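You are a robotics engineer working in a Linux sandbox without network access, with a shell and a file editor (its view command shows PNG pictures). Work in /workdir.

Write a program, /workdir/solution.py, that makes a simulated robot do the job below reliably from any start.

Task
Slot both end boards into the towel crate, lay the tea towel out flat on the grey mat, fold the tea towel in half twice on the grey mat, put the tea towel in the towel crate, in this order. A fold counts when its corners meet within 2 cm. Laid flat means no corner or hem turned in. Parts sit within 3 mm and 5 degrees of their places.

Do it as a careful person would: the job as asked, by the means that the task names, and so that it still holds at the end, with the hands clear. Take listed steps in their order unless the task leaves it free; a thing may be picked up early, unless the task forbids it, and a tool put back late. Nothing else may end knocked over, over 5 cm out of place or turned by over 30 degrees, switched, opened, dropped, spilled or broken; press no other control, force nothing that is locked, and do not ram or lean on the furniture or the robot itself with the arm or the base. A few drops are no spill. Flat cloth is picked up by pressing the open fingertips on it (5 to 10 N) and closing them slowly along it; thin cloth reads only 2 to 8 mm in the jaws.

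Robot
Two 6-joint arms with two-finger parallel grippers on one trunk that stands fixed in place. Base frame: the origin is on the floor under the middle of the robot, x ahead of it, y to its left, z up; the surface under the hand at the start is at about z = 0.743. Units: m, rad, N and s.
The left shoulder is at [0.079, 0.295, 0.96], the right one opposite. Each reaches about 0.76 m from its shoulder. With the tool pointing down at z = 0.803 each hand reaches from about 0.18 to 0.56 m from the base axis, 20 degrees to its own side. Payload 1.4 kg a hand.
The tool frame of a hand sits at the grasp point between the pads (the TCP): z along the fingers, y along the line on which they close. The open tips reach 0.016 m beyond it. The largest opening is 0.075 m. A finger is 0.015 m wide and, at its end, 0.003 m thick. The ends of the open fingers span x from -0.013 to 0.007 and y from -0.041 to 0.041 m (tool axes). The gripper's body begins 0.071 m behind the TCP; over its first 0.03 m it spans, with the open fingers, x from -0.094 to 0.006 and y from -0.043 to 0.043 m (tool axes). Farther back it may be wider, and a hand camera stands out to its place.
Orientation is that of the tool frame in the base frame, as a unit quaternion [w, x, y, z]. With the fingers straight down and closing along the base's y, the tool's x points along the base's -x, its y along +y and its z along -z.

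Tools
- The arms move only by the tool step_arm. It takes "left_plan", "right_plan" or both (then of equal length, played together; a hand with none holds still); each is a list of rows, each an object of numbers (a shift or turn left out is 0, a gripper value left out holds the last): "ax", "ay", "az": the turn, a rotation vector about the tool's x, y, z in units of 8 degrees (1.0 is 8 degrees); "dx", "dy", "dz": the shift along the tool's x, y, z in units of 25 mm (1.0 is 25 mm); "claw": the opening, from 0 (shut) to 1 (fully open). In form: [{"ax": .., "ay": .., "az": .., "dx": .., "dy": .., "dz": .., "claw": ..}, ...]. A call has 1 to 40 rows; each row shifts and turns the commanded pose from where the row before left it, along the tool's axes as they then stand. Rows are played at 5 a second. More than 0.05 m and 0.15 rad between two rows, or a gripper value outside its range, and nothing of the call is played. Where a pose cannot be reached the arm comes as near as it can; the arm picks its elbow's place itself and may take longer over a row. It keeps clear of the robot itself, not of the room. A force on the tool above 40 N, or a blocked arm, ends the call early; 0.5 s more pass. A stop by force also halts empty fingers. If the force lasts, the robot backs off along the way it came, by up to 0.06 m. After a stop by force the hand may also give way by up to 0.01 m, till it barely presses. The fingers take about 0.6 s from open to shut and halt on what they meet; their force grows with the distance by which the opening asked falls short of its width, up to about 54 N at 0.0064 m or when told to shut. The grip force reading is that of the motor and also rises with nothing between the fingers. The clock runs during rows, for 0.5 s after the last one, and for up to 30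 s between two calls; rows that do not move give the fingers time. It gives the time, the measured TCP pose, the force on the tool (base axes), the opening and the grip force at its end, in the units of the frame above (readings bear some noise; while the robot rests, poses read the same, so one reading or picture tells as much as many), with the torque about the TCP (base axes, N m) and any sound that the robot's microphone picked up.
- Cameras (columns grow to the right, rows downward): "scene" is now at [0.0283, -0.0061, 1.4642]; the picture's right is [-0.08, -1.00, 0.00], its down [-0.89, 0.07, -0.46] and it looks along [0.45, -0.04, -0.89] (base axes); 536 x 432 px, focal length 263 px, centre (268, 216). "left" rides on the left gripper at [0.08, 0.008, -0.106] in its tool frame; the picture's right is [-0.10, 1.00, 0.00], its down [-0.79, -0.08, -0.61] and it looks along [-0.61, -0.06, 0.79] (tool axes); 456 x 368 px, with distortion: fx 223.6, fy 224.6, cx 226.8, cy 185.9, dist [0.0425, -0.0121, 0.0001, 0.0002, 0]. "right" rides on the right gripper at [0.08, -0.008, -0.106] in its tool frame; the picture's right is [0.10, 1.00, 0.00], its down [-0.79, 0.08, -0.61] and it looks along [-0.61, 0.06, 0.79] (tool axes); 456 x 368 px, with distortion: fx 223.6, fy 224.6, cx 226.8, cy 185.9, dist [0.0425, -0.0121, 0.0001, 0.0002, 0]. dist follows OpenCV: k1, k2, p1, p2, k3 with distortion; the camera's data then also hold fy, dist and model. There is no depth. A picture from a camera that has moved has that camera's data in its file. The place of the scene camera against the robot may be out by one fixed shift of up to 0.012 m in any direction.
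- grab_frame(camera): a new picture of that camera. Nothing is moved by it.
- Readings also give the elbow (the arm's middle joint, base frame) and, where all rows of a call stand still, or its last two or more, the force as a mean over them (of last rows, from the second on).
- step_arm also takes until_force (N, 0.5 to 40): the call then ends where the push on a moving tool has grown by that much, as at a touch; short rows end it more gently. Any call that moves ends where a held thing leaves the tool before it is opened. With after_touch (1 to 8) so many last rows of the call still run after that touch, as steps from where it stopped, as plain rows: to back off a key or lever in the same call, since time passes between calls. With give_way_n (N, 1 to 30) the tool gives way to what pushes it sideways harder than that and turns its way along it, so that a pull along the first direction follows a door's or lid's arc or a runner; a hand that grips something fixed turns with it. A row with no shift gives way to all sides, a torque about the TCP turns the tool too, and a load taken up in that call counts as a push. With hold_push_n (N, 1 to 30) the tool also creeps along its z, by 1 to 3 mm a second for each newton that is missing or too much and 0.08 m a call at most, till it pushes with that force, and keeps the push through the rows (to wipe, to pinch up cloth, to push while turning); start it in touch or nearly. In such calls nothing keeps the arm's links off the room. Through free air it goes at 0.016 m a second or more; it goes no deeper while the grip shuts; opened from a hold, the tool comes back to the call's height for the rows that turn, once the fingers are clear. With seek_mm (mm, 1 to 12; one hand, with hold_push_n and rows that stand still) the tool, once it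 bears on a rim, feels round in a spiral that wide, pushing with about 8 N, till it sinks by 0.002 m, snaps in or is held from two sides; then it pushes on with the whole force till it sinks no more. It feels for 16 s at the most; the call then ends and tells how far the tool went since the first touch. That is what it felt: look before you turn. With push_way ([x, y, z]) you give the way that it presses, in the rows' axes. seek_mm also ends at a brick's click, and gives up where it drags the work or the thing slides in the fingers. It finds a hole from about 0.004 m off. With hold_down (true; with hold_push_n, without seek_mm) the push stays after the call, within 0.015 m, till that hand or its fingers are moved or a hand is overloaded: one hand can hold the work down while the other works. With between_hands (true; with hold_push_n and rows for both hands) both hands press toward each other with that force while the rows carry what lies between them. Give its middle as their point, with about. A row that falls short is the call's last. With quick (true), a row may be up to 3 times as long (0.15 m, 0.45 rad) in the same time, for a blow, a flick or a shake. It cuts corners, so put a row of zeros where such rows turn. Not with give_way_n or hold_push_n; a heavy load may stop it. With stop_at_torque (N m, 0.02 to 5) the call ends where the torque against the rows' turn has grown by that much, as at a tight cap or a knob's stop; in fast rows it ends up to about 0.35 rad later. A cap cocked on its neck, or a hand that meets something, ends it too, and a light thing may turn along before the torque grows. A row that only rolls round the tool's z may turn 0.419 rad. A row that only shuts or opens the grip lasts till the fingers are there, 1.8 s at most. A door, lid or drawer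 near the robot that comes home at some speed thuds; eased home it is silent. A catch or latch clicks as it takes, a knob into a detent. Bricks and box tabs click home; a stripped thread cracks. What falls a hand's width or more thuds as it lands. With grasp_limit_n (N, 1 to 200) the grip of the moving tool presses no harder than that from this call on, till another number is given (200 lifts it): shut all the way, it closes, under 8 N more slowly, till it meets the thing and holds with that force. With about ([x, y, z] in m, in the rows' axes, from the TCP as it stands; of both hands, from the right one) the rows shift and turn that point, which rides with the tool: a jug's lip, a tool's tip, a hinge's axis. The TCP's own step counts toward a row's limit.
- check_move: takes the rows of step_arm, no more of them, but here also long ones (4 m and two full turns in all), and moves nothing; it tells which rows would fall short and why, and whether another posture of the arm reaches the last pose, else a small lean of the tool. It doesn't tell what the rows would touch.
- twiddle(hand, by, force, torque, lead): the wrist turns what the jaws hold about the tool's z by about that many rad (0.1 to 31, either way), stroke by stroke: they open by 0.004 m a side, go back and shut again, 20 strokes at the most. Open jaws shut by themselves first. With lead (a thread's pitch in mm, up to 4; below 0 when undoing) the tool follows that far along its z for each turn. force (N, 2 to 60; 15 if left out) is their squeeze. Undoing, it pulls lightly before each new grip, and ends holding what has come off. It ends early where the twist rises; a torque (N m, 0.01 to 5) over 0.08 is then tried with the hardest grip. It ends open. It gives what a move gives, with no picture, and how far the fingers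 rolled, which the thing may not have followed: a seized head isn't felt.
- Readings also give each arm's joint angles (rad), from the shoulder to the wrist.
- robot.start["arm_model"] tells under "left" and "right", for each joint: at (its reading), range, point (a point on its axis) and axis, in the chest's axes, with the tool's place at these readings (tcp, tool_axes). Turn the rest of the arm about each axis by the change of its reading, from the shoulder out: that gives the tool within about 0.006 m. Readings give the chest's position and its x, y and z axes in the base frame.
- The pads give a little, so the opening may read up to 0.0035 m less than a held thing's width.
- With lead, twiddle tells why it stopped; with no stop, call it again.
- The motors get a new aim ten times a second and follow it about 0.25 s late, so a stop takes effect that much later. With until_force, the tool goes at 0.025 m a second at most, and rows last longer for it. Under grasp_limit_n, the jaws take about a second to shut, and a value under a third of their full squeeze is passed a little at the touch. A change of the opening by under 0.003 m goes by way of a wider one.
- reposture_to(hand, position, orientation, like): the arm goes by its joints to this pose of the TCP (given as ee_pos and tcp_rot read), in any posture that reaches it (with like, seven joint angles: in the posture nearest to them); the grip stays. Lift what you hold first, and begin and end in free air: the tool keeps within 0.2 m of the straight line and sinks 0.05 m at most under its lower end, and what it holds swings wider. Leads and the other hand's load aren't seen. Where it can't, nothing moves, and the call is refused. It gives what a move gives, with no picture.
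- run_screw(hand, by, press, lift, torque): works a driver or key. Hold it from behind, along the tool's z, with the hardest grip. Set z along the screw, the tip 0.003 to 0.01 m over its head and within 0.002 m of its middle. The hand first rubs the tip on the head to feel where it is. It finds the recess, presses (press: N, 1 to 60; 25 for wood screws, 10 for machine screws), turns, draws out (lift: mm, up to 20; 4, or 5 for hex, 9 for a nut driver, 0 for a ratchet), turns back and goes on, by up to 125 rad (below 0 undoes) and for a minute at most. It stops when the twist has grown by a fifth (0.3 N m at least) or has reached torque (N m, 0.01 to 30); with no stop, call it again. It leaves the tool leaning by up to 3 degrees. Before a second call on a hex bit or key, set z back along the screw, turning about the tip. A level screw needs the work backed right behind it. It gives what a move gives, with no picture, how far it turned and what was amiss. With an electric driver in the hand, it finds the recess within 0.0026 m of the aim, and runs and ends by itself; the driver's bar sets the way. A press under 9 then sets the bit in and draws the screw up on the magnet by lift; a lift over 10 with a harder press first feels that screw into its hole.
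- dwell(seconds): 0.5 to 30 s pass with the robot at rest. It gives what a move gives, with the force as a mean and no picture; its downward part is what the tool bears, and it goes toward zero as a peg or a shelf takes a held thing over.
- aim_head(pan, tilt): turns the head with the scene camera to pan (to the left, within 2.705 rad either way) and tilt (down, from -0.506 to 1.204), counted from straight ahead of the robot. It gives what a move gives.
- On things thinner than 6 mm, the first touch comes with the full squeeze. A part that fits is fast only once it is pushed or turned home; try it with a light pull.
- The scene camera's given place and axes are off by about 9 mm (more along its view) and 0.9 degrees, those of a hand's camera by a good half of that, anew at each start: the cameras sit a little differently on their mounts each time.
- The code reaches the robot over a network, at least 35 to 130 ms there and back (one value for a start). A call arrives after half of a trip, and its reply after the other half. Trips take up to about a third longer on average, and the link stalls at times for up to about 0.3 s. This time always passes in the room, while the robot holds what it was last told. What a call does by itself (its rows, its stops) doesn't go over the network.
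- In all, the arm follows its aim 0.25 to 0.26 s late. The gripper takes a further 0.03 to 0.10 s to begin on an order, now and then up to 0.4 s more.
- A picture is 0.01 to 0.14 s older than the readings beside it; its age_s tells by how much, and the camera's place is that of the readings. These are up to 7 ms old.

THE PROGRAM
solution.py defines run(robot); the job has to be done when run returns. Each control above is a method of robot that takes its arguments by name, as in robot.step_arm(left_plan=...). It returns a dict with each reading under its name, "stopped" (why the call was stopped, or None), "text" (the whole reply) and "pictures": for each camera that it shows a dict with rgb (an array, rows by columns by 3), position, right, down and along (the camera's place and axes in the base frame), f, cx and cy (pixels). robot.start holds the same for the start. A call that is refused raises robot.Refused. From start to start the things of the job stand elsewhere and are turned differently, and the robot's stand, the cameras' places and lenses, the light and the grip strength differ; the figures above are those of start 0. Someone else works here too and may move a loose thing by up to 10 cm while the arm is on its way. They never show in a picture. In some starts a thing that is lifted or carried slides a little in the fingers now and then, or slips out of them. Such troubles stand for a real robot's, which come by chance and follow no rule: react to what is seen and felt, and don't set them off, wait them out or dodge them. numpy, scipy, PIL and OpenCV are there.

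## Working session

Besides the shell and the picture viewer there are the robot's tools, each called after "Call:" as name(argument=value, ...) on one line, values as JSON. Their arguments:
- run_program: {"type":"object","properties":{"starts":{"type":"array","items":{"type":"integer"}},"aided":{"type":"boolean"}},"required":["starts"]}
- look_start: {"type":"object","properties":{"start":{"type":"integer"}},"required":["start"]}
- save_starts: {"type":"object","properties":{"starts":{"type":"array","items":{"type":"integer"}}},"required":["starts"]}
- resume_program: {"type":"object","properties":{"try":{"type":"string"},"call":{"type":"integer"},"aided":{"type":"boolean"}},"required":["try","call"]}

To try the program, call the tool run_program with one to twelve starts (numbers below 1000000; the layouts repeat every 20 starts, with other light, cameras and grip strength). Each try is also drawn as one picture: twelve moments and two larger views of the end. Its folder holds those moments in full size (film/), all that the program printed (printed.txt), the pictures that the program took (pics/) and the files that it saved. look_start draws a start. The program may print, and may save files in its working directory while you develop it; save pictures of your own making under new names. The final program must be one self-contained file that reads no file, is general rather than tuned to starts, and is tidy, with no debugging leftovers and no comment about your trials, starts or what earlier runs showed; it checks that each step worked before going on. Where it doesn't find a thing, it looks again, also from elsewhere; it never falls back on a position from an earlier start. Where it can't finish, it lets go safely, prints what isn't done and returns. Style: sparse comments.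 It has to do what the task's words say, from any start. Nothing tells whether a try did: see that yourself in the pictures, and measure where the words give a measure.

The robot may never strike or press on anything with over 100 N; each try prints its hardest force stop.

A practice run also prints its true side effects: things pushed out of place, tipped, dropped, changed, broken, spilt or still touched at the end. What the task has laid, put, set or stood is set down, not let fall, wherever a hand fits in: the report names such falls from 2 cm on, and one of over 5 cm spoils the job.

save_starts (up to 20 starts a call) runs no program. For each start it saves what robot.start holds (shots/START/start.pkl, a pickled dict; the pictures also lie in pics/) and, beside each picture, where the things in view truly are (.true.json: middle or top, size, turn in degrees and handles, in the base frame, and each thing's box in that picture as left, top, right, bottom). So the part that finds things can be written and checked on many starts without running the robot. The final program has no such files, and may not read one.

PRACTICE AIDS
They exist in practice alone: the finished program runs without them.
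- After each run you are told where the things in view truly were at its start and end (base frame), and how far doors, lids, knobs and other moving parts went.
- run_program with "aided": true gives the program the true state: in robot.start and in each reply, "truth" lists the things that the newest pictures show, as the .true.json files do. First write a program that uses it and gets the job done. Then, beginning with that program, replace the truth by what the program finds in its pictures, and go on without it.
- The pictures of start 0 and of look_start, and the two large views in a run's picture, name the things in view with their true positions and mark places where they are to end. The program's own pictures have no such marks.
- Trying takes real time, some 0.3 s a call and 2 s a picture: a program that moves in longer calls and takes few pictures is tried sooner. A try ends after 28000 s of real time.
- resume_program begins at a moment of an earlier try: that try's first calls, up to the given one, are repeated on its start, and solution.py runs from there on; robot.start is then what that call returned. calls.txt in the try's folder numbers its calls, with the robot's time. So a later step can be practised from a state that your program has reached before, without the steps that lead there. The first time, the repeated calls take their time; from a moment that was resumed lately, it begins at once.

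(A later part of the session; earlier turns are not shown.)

```bash
cd /workdir; ls; wc -l src/*.py; cat src/a_core.py src/b_motion.py
```

```text
allp.sh
build.py
calls.py
cr.py
ed.py
fake.py
fp.py
last.sh
lib.py
mk
mkall
mkres
pics
py
replay.py
runs
sh.py
shots
solution.py
src
src_040
start0
tc.py
tc.sh
tipcr.py
tmp
tools.py
viz.py
   264 src/a_core.py
   200 src/b_motion.py
   165 src/c_edges.py
   313 src/d_world.py
   321 src/e_boards.py
   117 src/e_outline.py
   360 src/f_cloth.py
   193 src/g_spread.py
    58 src/h_fold.py
    61 src/z_dev.py
  2052 total
"""Slots two end boards into a crate, then spreads, folds and stows a tea towel."""
import copy
import itertools
import re

import cv2
import numpy as np
from scipy import ndimage, optimize
from scipy.spatial.transform import Rotation

HANDS = ("left", "right")
SIDE = {"left": 1.0, "right": -1.0}
OTHER = {"left": "right", "right": "left"}
UP = np.array([0.0, 0.0, 1.0])
TIP = 0.016
PLATFORM = np.array([0.156, 0.83])


class Failed(Exception):
    """A step could not be done."""


# ---------------------------------------------------------------- geometry

def unit(v):
    v = np.asarray(v, float)
    return v / max(np.linalg.norm(v), 1e-12)


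def norm(v):
    return float(np.linalg.norm(v))


def turn(vector):
    return cv2.Rodrigues(np.asarray(vector, float))[0]


def turn_vector(matrix):
    return Rotation.from_matrix(matrix).as_rotvec()


def wrap(angle, period=2 * np.pi):
    return (angle + period / 2) % period - period / 2


def heading(v):
    return float(np.arctan2(v[1], v[0]))


def level(angle):
    return np.array([np.cos(angle), np.sin(angle), 0.0])


def at(xy, z):
    return np.array([xy[0], xy[1], z], float)


def pose(position, rotation=np.eye(3)):
    matrix = np.eye(4)
    matrix[:3, :3] = rotation
    matrix[:3, 3] = position
    return matrix


def inverse(frame):
    return pose(-frame[:3, :3].T @ frame[:3, 3], frame[:3, :3].T)


def apply(frame, points):
    return np.asarray(points, float) @ frame[:3, :3].T + frame[:3, 3]


def shifted(frame, by):
    return pose(frame[:3, 3] + by, frame[:3, :3])


def nudged(frame, by):
    """A frame shifted and turned about its own origin along the outer axes."""
    return pose(frame[:3, 3] + by[:3], turn(by[3:6]) @ frame[:3, :3])


def blend(a, b, share):
    spin = turn_vector(a[:3, :3].T @ b[:3, :3])
    return pose(a[:3, 3] + share * (b[:3, 3] - a[:3, 3]), a[:3, :3] @ turn(share * spin))


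def gap(a, b):
    return norm(a[:3, 3] - b[:3, 3]), norm(turn_vector(a[:3, :3].T @ b[:3, :3]))


def downward(yaw=0.0, lean=0.0, toward=None):
    """Fingers down, the camera looking along yaw; the tips then swing by lean toward a heading."""
    swing = np.cross(level(yaw if toward is None else toward), UP)
    return turn(lean * swing) @ turn(yaw * UP) @ np.diag([-1.0, 1.0, -1.0])


# ---------------------------------------------------------------- kinematics

class Arm:
    """Closed-form inverse kinematics: a swivel, three joints in one plane, a side swing and a roll."""

    def __init__(self, model, chest):
        self.used = [i for i, axis in enumerate(model["axis"]) if norm(axis) > 0.5]
        self.rest = np.array(model["at"])[self.used]
        self.range = np.array(model["range"])[self.used]
        self.points = points = apply(chest, np.array(model["point"])[self.used])
        self.axes = axes = np.array([chest[:3, :3] @ unit(model["axis"][i]) for i in self.used])
        self.tool = chest @ pose(model["tcp"], Rotation.from_matrix(np.array(model["tool_axes"]).T).as_matrix())
        self.base = points[0]
        wrist = points[5] + axes[5] * ((points[4] - points[5]) @ axes[5])
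        self.wrist = apply(inverse(self.tool), wrist)
        out = level(heading(wrist - self.base))
        self.shoulder = np.array([(points[1] - self.base) @ out, points[1, 2]])
        self.links = [norm(points[2] - points[1]), norm(points[3] - points[2]), norm(wrist - points[3])]
        across = np.cross(UP, out)
        swing = unit(np.cross(wrist - points[3], across))
        self.signs = np.sign([axes[0] @ UP, *(axes[1:4] @ across), axes[4] @ swing, axes[5] @ self.tool[:3, 2]])
        self.zero = self.rest - self.signs * self.angles(self.tool)

    def angles(self, tool):
        wrist = apply(tool, self.wrist)
        swivel = heading(wrist - self.base)
        out = level(swivel)
        across = np.array([-out[1], out[0], 0.0])
        pointing = tool[:3, 2]
        pitch = np.arctan2(pointing @ out, pointing[2])
        reach = np.array([(wrist - self.base) @ out, wrist[2]]) - self.shoulder
        reach -= self.links[2] * np.array([np.sin(pitch), np.cos(pitch)])
        upper, fore = self.links[:2]
        cosine = np.clip((reach @ reach - upper ** 2 - fore ** 2) / (2 * upper * fore), -0.999, 0.987)
        elbow = np.arccos(cosine)
        lift = np.arctan2(*reach) - np.arctan2(fore * np.sin(elbow), upper + fore * cosine)
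        swing = UP * np.sin(pitch) - out * np.cos(pitch)
        roll = np.arctan2(tool[:3, 1] @ swing, -tool[:3, 0] @ swing)
        return np.array([swivel, lift, elbow, pitch - lift - elbow, np.arcsin(np.clip(pointing @ across, -1, 1)), roll])

    def joints(self, tool):
        middle = self.range.mean(1)
        return middle + wrap(self.zero + self.signs * self.angles(tool) - middle)

    def room(self, tool):
        """How far (rad) a pose stays from the ends of the joints; below zero it is out of reach."""
        joints = self.joints(tool)
        return float(min((joints - self.range[:, 0]).min(), (self.range[:, 1] - joints).min(), (joints[2] - 0.41) / 1.7))

    def nearest(self, tool):
        """The pose itself, or one close to it that the joints allow."""
        return tool if self.room(tool) > 0.01 else self.forward(self.joints(tool).clip(self.range[:, 0] + 0.01, self.range[:, 1] - 0.01))

    def chain(self, joints):
        """The places and axes of the joints, and the pose of the tool."""
        frame, points, axes = np.eye(4), [], []
        for point, axis, angle in zip(self.points, self.axes, joints - self.rest):
            points.append(apply(frame, point))
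            axes.append(frame[:3, :3] @ axis)
            spin = turn(axis * angle)
            frame = frame @ pose(point - spin @ point, spin)
        return np.array(points), np.array(axes), frame @ self.tool

    def forward(self, joints):
        return self.chain(joints)[2]

    def balls(self, tool, width):
        """Balls (x, y, z, radius) that cover the hand and then the forearm."""
        joints = self.chain(self.joints(tool))[0]
        hand = np.array([(0, 0, 0, 0.014 + 0.4 * width), (-0.02, 0, -0.04, 0.033 + 0.4 * width), (-0.044, 0, -0.085, 0.055),
                         (-0.044, 0, -0.135, 0.048), (0.035, 0, -0.12, 0.025), (0.087, 0, -0.113, 0.03)])
        centres = np.vstack([apply(tool, hand[:, :3]), joints[4], np.linspace(joints[3], joints[2], 5)])
        return np.c_[centres, np.r_[hand[:, 3], np.full(6, 0.057)]]

    def off_trunk(self, tool, width):
        """How far the arm stays from the robot's mast, its platform and the arm's own column."""
        balls = self.balls(tool, width)
        mast = np.linalg.norm(np.maximum(np.abs(balls[:, :2]) - (0.145, 0.07), 0), axis=1) - np.minimum(balls[:, 3], 0.045)
        above = np.maximum(balls[:7, 2] - self.shoulder[1], 0)
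        column = np.linalg.norm(np.c_[balls[:7, :2] - self.base[:2], above], axis=1) - balls[:7, 3] - 0.075
        fingers = apply(tool, [(x, side * (width / 2 + 0.027), TIP) for x in (-0.094, 0.007) for side in (-1, 1)])
        balls = np.vstack([balls[2:], np.c_[fingers, np.zeros(4)]])
        beyond = balls[:, [0, 2]] - PLATFORM
        platform = np.linalg.norm(np.maximum(beyond, 0), axis=1) + np.minimum(beyond.max(1), 0) - balls[:, 3]
        return float(min(mast.min(), column.min(), platform.min()))

    def bearing(self, point):
        return heading(np.asarray(point)[:2] - self.base[:2])


def apart(balls, others):
    """The gap between two sets of balls; leading axes broadcast."""
    a, b = balls[..., :, None, :], others[..., None, :, :]
    return (np.linalg.norm(a[..., :3] - b[..., :3], axis=-1) - a[..., 3] - b[..., 3]).min((-1, -2))


class Drift:
    """A Kalman filter for how far a hand lies from its readings: tool, joint zeros, sag and arm base."""

    def __init__(self, arm, wrist=(0.0, 0.0)):
        self.arm = arm
        self.settled = False
        self.values = np.r_[-0.0007, 0, -0.0018, np.zeros(6), wrist, 0, np.radians([-1.2, -0.6, -1.9, -5.7]), 0.002, 0, -0.003, 0, -0.015, 0]
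        spread = np.r_[0.0006, 0.0006, 0.0015, np.radians([0.4, 0.4, 0.4, 0.7, 0.7, 0.7, 2, 2, 2, 1, 1, 1, 1.5]),
                       0.014, 0.012, 0.003, 0.006, 0.006, 0.015]
        self.doubt = np.diag(spread ** 2)
        self.noise = np.diag(np.r_[np.full(3, 0.0007), np.full(3, 0.002)] ** 2)

    def slopes(self, told):
        points, axes, _ = self.arm.chain(self.arm.joints(told))
        swings = np.c_[np.cross(axes, told[:3, 3] - points), axes].T
        levers = np.cross(axes, apply(told, (-0.044, 0, -0.1)) - points)[:, 2]
        base = np.eye(6)
        base[:3, 3:] = np.cross(np.eye(3), told[:3, 3] - self.arm.base).T
        return np.hstack([np.kron(np.eye(2), told[:3, :3]), swings, (swings * levers)[:, 1:5], base])

    def true(self, told):
        return nudged(told, self.slopes(told) @ self.values)

    def told(self, true):
        guess = nudged(true, -self.slopes(true) @ self.values)
        return nudged(true, -self.slopes(guess) @ self.values)

    def covariance(self, told):
        slopes = self.slopes(told)
        return slopes @ self.doubt @ slopes.T + self.noise

    def learn(self, told, change, left_over):
        """Takes in that the hand was found off by change, with that covariance left over."""
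        before = self.covariance(told)
        gain = self.doubt @ self.slopes(told).T @ np.linalg.inv(before)
        self.values = self.values + gain @ change
        self.doubt = self.doubt - gain @ (before - left_over) @ gain.T


# ---------------------------------------------------------------- pictures

class View:
    """A picture, freed of lens distortion, with the pose of its camera."""

    def __init__(self, picture):
        self.lens = np.array([[picture["f"], 0, picture["cx"] - 0.5],
                              [0, picture.get("fy", picture["f"]), picture["cy"] - 0.5], [0, 0, 1.0]])
        self.rgb = np.ascontiguousarray(picture["rgb"], np.uint8)
        if picture.get("dist") is not None:
            size = self.rgb.shape[1::-1]
            maps = cv2.initUndistortRectifyMap(self.lens, np.array(picture["dist"], float), None, self.lens, size, cv2.CV_32FC1)
            self.rgb = cv2.remap(self.rgb, *maps, cv2.INTER_CUBIC, borderMode=cv2.BORDER_REPLICATE)
        axes = np.array([picture["right"], picture["down"], picture["along"]]).T
        self.told = pose(picture["position"], Rotation.from_matrix(axes).as_matrix())
        self.pose = self.told
        self.smooth = cv2.GaussianBlur(self.rgb.astype(np.float32), (0, 0), 0.7)
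        self.hidden = np.zeros(self.rgb.shape[:2], np.uint8)
        self.agreement = 0.0

    def project(self, points, camera=None):
        local = apply(inverse(self.pose if camera is None else camera), points)
        return (local / np.maximum(local[..., 2:], 1e-3)) @ self.lens[:2].T

    def rays(self, pixels, camera=None):
        pixels = np.asarray(pixels, float)
        local = np.concatenate([pixels, np.ones_like(pixels[..., :1])], -1) @ np.linalg.inv(self.lens).T
        return local @ (self.pose if camera is None else camera)[:3, :3].T

    def on_level(self, pixels, z, camera=None):
        origin = (self.pose if camera is None else camera)[:3, 3]
        rays = self.rays(pixels, camera)
        return origin + rays * (z - origin[2]) / np.minimum(rays[..., 2:], -1e-3)


# ---------------------------------------------------------------- motion

OPENING = 0.075
EMPTY = 0.0008
CRUISE = 0.92
ROW_KEYS = ("dx", "dy", "dz", "ax", "ay", "az")
ROW_UNITS = np.repeat([0.025, np.radians(8)], 3)


class Halted(Failed):
    """A move ended before its last row."""


def row_between(a, b):
    step = inverse(a) @ b
    return dict(zip(ROW_KEYS, (np.r_[step[:3, 3], turn_vector(step[:3, :3])] / ROW_UNITS).round(5).tolist()))


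def row_step(row):
    values = ROW_UNITS * [row.get(key, 0.0) for key in ROW_KEYS]
    return pose(values[:3], turn(values[3:]))


def subdivided(tracks, longest):
    """Puts in rows wherever a step of a hand shifts or turns farther than one row may."""
    finer = {hand: track[:1] for hand, track in tracks.items()}
    for legs in zip(*(zip(track, track[1:]) for track in tracks.values())):
        count = int(max(max(gap(a[0], b[0]) / longest) for a, b in legs)) + 1
        for track, ((a, _), (b, width)) in zip(finer.values(), legs):
            track += [(blend(a, b, part / count), width) for part in range(1, count + 1)]
    return finer


def paced(paths, speed, spin):
    """Resamples the hands' paths together into one pose a row."""
    legs = max(map(len, paths.values())) - 1
    paths = {hand: path + path[-1:] * (legs + 1 - len(path)) for hand, path in paths.items()}
    seconds = [max(max(np.divide(gap(*path[leg:leg + 2]), (speed, spin))) for path in paths.values()) + 1e-6 for leg in range(legs)]
    clock = np.r_[0, np.cumsum(seconds)]
    places = np.interp(np.linspace(0, clock[-1], int(5 * clock[-1]) + 2)[1:], clock, np.arange(legs + 1)).clip(0, legs - 1e-9)
    return {hand: [blend(*path[int(place):int(place) + 2], place % 1) for place in places] for hand, path in paths.items()}


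class Body:
    """The robot, moved through true poses in the base frame."""

    def __init__(self, robot):
        self.robot = robot
        self.state = robot.start
        chest = pose(self.state["chest position"], np.array(self.state["chest axes"]).T)
        self.arms = {hand: Arm(robot.start["arm_model"][hand], chest) for hand in HANDS}
        self.drift = {hand: Drift(arm) for hand, arm in self.arms.items()}
        self.command = {hand: self.told(hand) for hand in HANDS}

    def told(self, hand):
        w, x, y, z = self.state[hand + "_tcp_rot"]
        return pose(self.state[hand + "_ee_pos"], Rotation.from_quat([x, y, z, w]).as_matrix())

    def tool(self, hand):
        return self.drift[hand].true(self.told(hand))

    def aim(self, hand):
        return self.drift[hand].true(self.command[hand])

    def width(self, hand):
        return self.state[hand + "_grip_width"]

    def grips(self, hand):
        return self.width(hand) > EMPTY and (self.width(hand) < 0.01 or self.state[hand + "_grip_force"] > 3)

    def force(self, hand):
        return np.array(self.state[hand + "_wrist_force"])

    def look(self, camera):
        return View(self.robot.grab_frame(camera=camera)["pictures"][camera])

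    def play(self, rows, **options):
        """Plays rows of step_arm and returns why they ended early, if they did."""
        try:
            self.state = self.robot.step_arm(**{hand + "_plan": plan for hand, plan in rows.items()}, **options)
        except self.robot.Refused as refusal:
            raise Failed(f"a move was refused: {refusal}") from refusal
        reason = self.state["stopped"] or next((f"{key}: {self.state[key]}" for key in self.state if "out of reach" in key), None)
        for hand, plan in rows.items():
            self.command[hand] = self.told(hand) if reason else np.linalg.multi_dot([self.command[hand], *map(row_step, plan)])
        return reason

    def jaws(self, widths, **options):
        self.play({hand: [{"claw": width / OPENING}, {}] for hand, width in widths.items()}, **options)

    def step(self, tracks, **options):
        """Plays one row for each pose and opening (None keeps it) of the hands' tracks."""
        tracks = {hand: [(self.arms[hand].nearest(self.drift[hand].told(tool)), width) for tool, width in track] for hand, track in tracks.items()}
        longest = np.array([0.048, 0.145]) * (3 if options.get("quick") else 1)
        while any(tracks.values()):
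            tracks = subdivided({hand: [(self.command[hand], None), *track] for hand, track in tracks.items()}, longest)
            rows = {hand: [row_between(last, told) | ({} if width is None else {"claw": float(np.clip(width / OPENING, 0, 1))})
                           for (last, _), (told, width) in zip(track, track[1:41])] for hand, track in tracks.items()}
            holding = [hand for hand in HANDS if self.grips(hand)]
            reason = self.play(rows, **options)
            if reason and ("left the tool" not in reason or any(self.width(hand) < EMPTY for hand in holding)):
                raise Halted(reason)
            played = int(re.search(r"\d+", f"{reason} 40")[0])
            tracks = {hand: track[1 + max(played, 1):] for hand, track in tracks.items()}

    def follow(self, paths, speed=0.2, spin=0.6, width=None, **options):
        """Leads the hands together through their lists of poses."""
        paths = paced({hand: [self.aim(hand), *path] for hand, path in paths.items()}, speed, spin)
        widths = width if isinstance(width, dict) else dict.fromkeys(paths, width)
        self.step({hand: [(tool, widths[hand]) for tool in path] for hand, path in paths.items()}, **options)

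    def move(self, hand, *path, **options):
        self.follow({hand: path}, **options)

    def sink(self, hand, push):
        """How far below a surface the command must lie for the soft arm to push with that force."""
        return 0.003 + 0.0042 * push * norm((self.told(hand)[:3, 3] - self.arms[hand].base)[:2])

    def astray(self, hand):
        """How far, sideways, the hand has come to rest from its command."""
        return at((self.told(hand) - self.command[hand])[:3, 3], 0.0)

    def room(self, hand, tool):
        return self.arms[hand].room(self.drift[hand].told(tool))

    def off_trunk(self, hand, tool, width=0.0):
        return self.arms[hand].off_trunk(self.drift[hand].told(tool), width)

    def in_reach(self, hand, goal, about=(0, 0, 0)):
        """The pose, leaned about a point of the tool as far as the arm's reach or the trunk demands."""
        arm, point = self.arms[hand], apply(goal, about)
        swing = np.cross(level(arm.bearing(point)), UP)
        found = []
        for lean in np.radians([*range(0, -27 * int(point[0] < 0.35), -3), *range(0, 110, 2)]):
            rotation = turn(lean * swing) @ goal[:3, :3]
            leaned = pose(point - rotation @ about, rotation)
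            if arm.room(leaned) > 0 and self.room(hand, leaned) > 0.08:
                found.append((self.off_trunk(hand, leaned, self.width(hand)), leaned))
                if found[-1][0] > 0.01 or len(found) > 9:
                    break
        if not found:
            raise Failed(f"the {hand} hand cannot reach {point.round(2)}")
        return max(found, key=lambda option: option[0])[1]

    def risen(self, hand, tool):
        return self.in_reach(hand, shifted(tool, UP * (CRUISE - tool[2, 3]))) if tool[2, 3] < CRUISE else tool

    def waiting(self, hand, swivel=0.0):
        angle = SIDE[hand] * swivel
        return pose(at(self.arms[hand].base + 0.29 * level(angle), 0.97), downward(angle))

    def route(self, hand, *stops):
        """Joint-wise from stop to stop, kept at the cruising height."""
        arm = self.arms[hand]
        joints = [arm.joints(stop) for stop in stops]
        between = [arm.forward(q) for a, b in zip(joints, joints[1:]) for q in np.linspace(a, b, 12 // (len(stops) - 1) + 1)[1:]]
        return [self.risen(hand, tool) if tool[2, 3] < CRUISE - 0.01 else tool for tool in between]

    def between_arms(self, paths):
        """The least gap between the arms along paths of equal length."""
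        return float(apart(*(np.array([self.arms[hand].balls(tool, self.width(hand)) for tool in paths.get(hand, [self.tool(hand)])])
                             for hand in HANDS)).min())

    def clearance(self, paths):
        trunk = min(self.off_trunk(hand, tool, self.width(hand)) for hand, path in paths.items() for tool in path)
        return min(trunk, self.between_arms(paths) - 0.008)

    def aloft(self, tools):
        """Poses at the cruising height over these, moved aside where the arms would meet there."""
        for aside in (0.0, 0.03, 0.06, 0.09):
            risen = {hand: self.risen(hand, shifted(tool, (0, SIDE[hand] * aside, 0))) for hand, tool in tools.items()}
            if self.between_arms({hand: [tool] for hand, tool in risen.items()}) > 0.04:
                break
        return risen

    def travel(self, goals, width=None, speed=0.22):
        """Up, across and down to the goals, by the first way that keeps the arms clear."""
        starts, ends = self.aloft({hand: self.aim(hand) for hand in goals}), self.aloft(goals)
        enough = min(0.015, self.clearance({hand: [starts[hand], ends[hand]] for hand in goals}) - 0.004)
        ways = []
        for detours, late in itertools.product(((), HANDS[:1], HANDS[1:], HANDS), (None, *HANDS)):
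            paths = {}
            for hand in goals:
                route = self.route(hand, starts[hand], *[self.waiting(hand)] * (hand in detours), ends[hand])
                paths[hand] = [starts[hand]] * 8 + route if hand == late else [starts[hand]] + route + route[-1:] * 7
            ways.append((self.clearance(paths), paths))
            if ways[-1][0] > enough:
                break
        room, paths = max(ways, key=lambda way: way[0])
        if room < enough - 0.02:
            raise Failed("the arms have no clear way")
        self.follow({hand: path + [goals[hand]] for hand, path in paths.items()}, speed=speed, spin=0.68, width=width)

    def park(self, hands=HANDS):
        goals = {hand: self.waiting(hand, 1.1) for hand in hands}
        goals = {hand: goal for hand, goal in goals.items() if gap(self.tool(hand), goal)[0] > 0.06}
        if goals:
            self.travel(goals)
```

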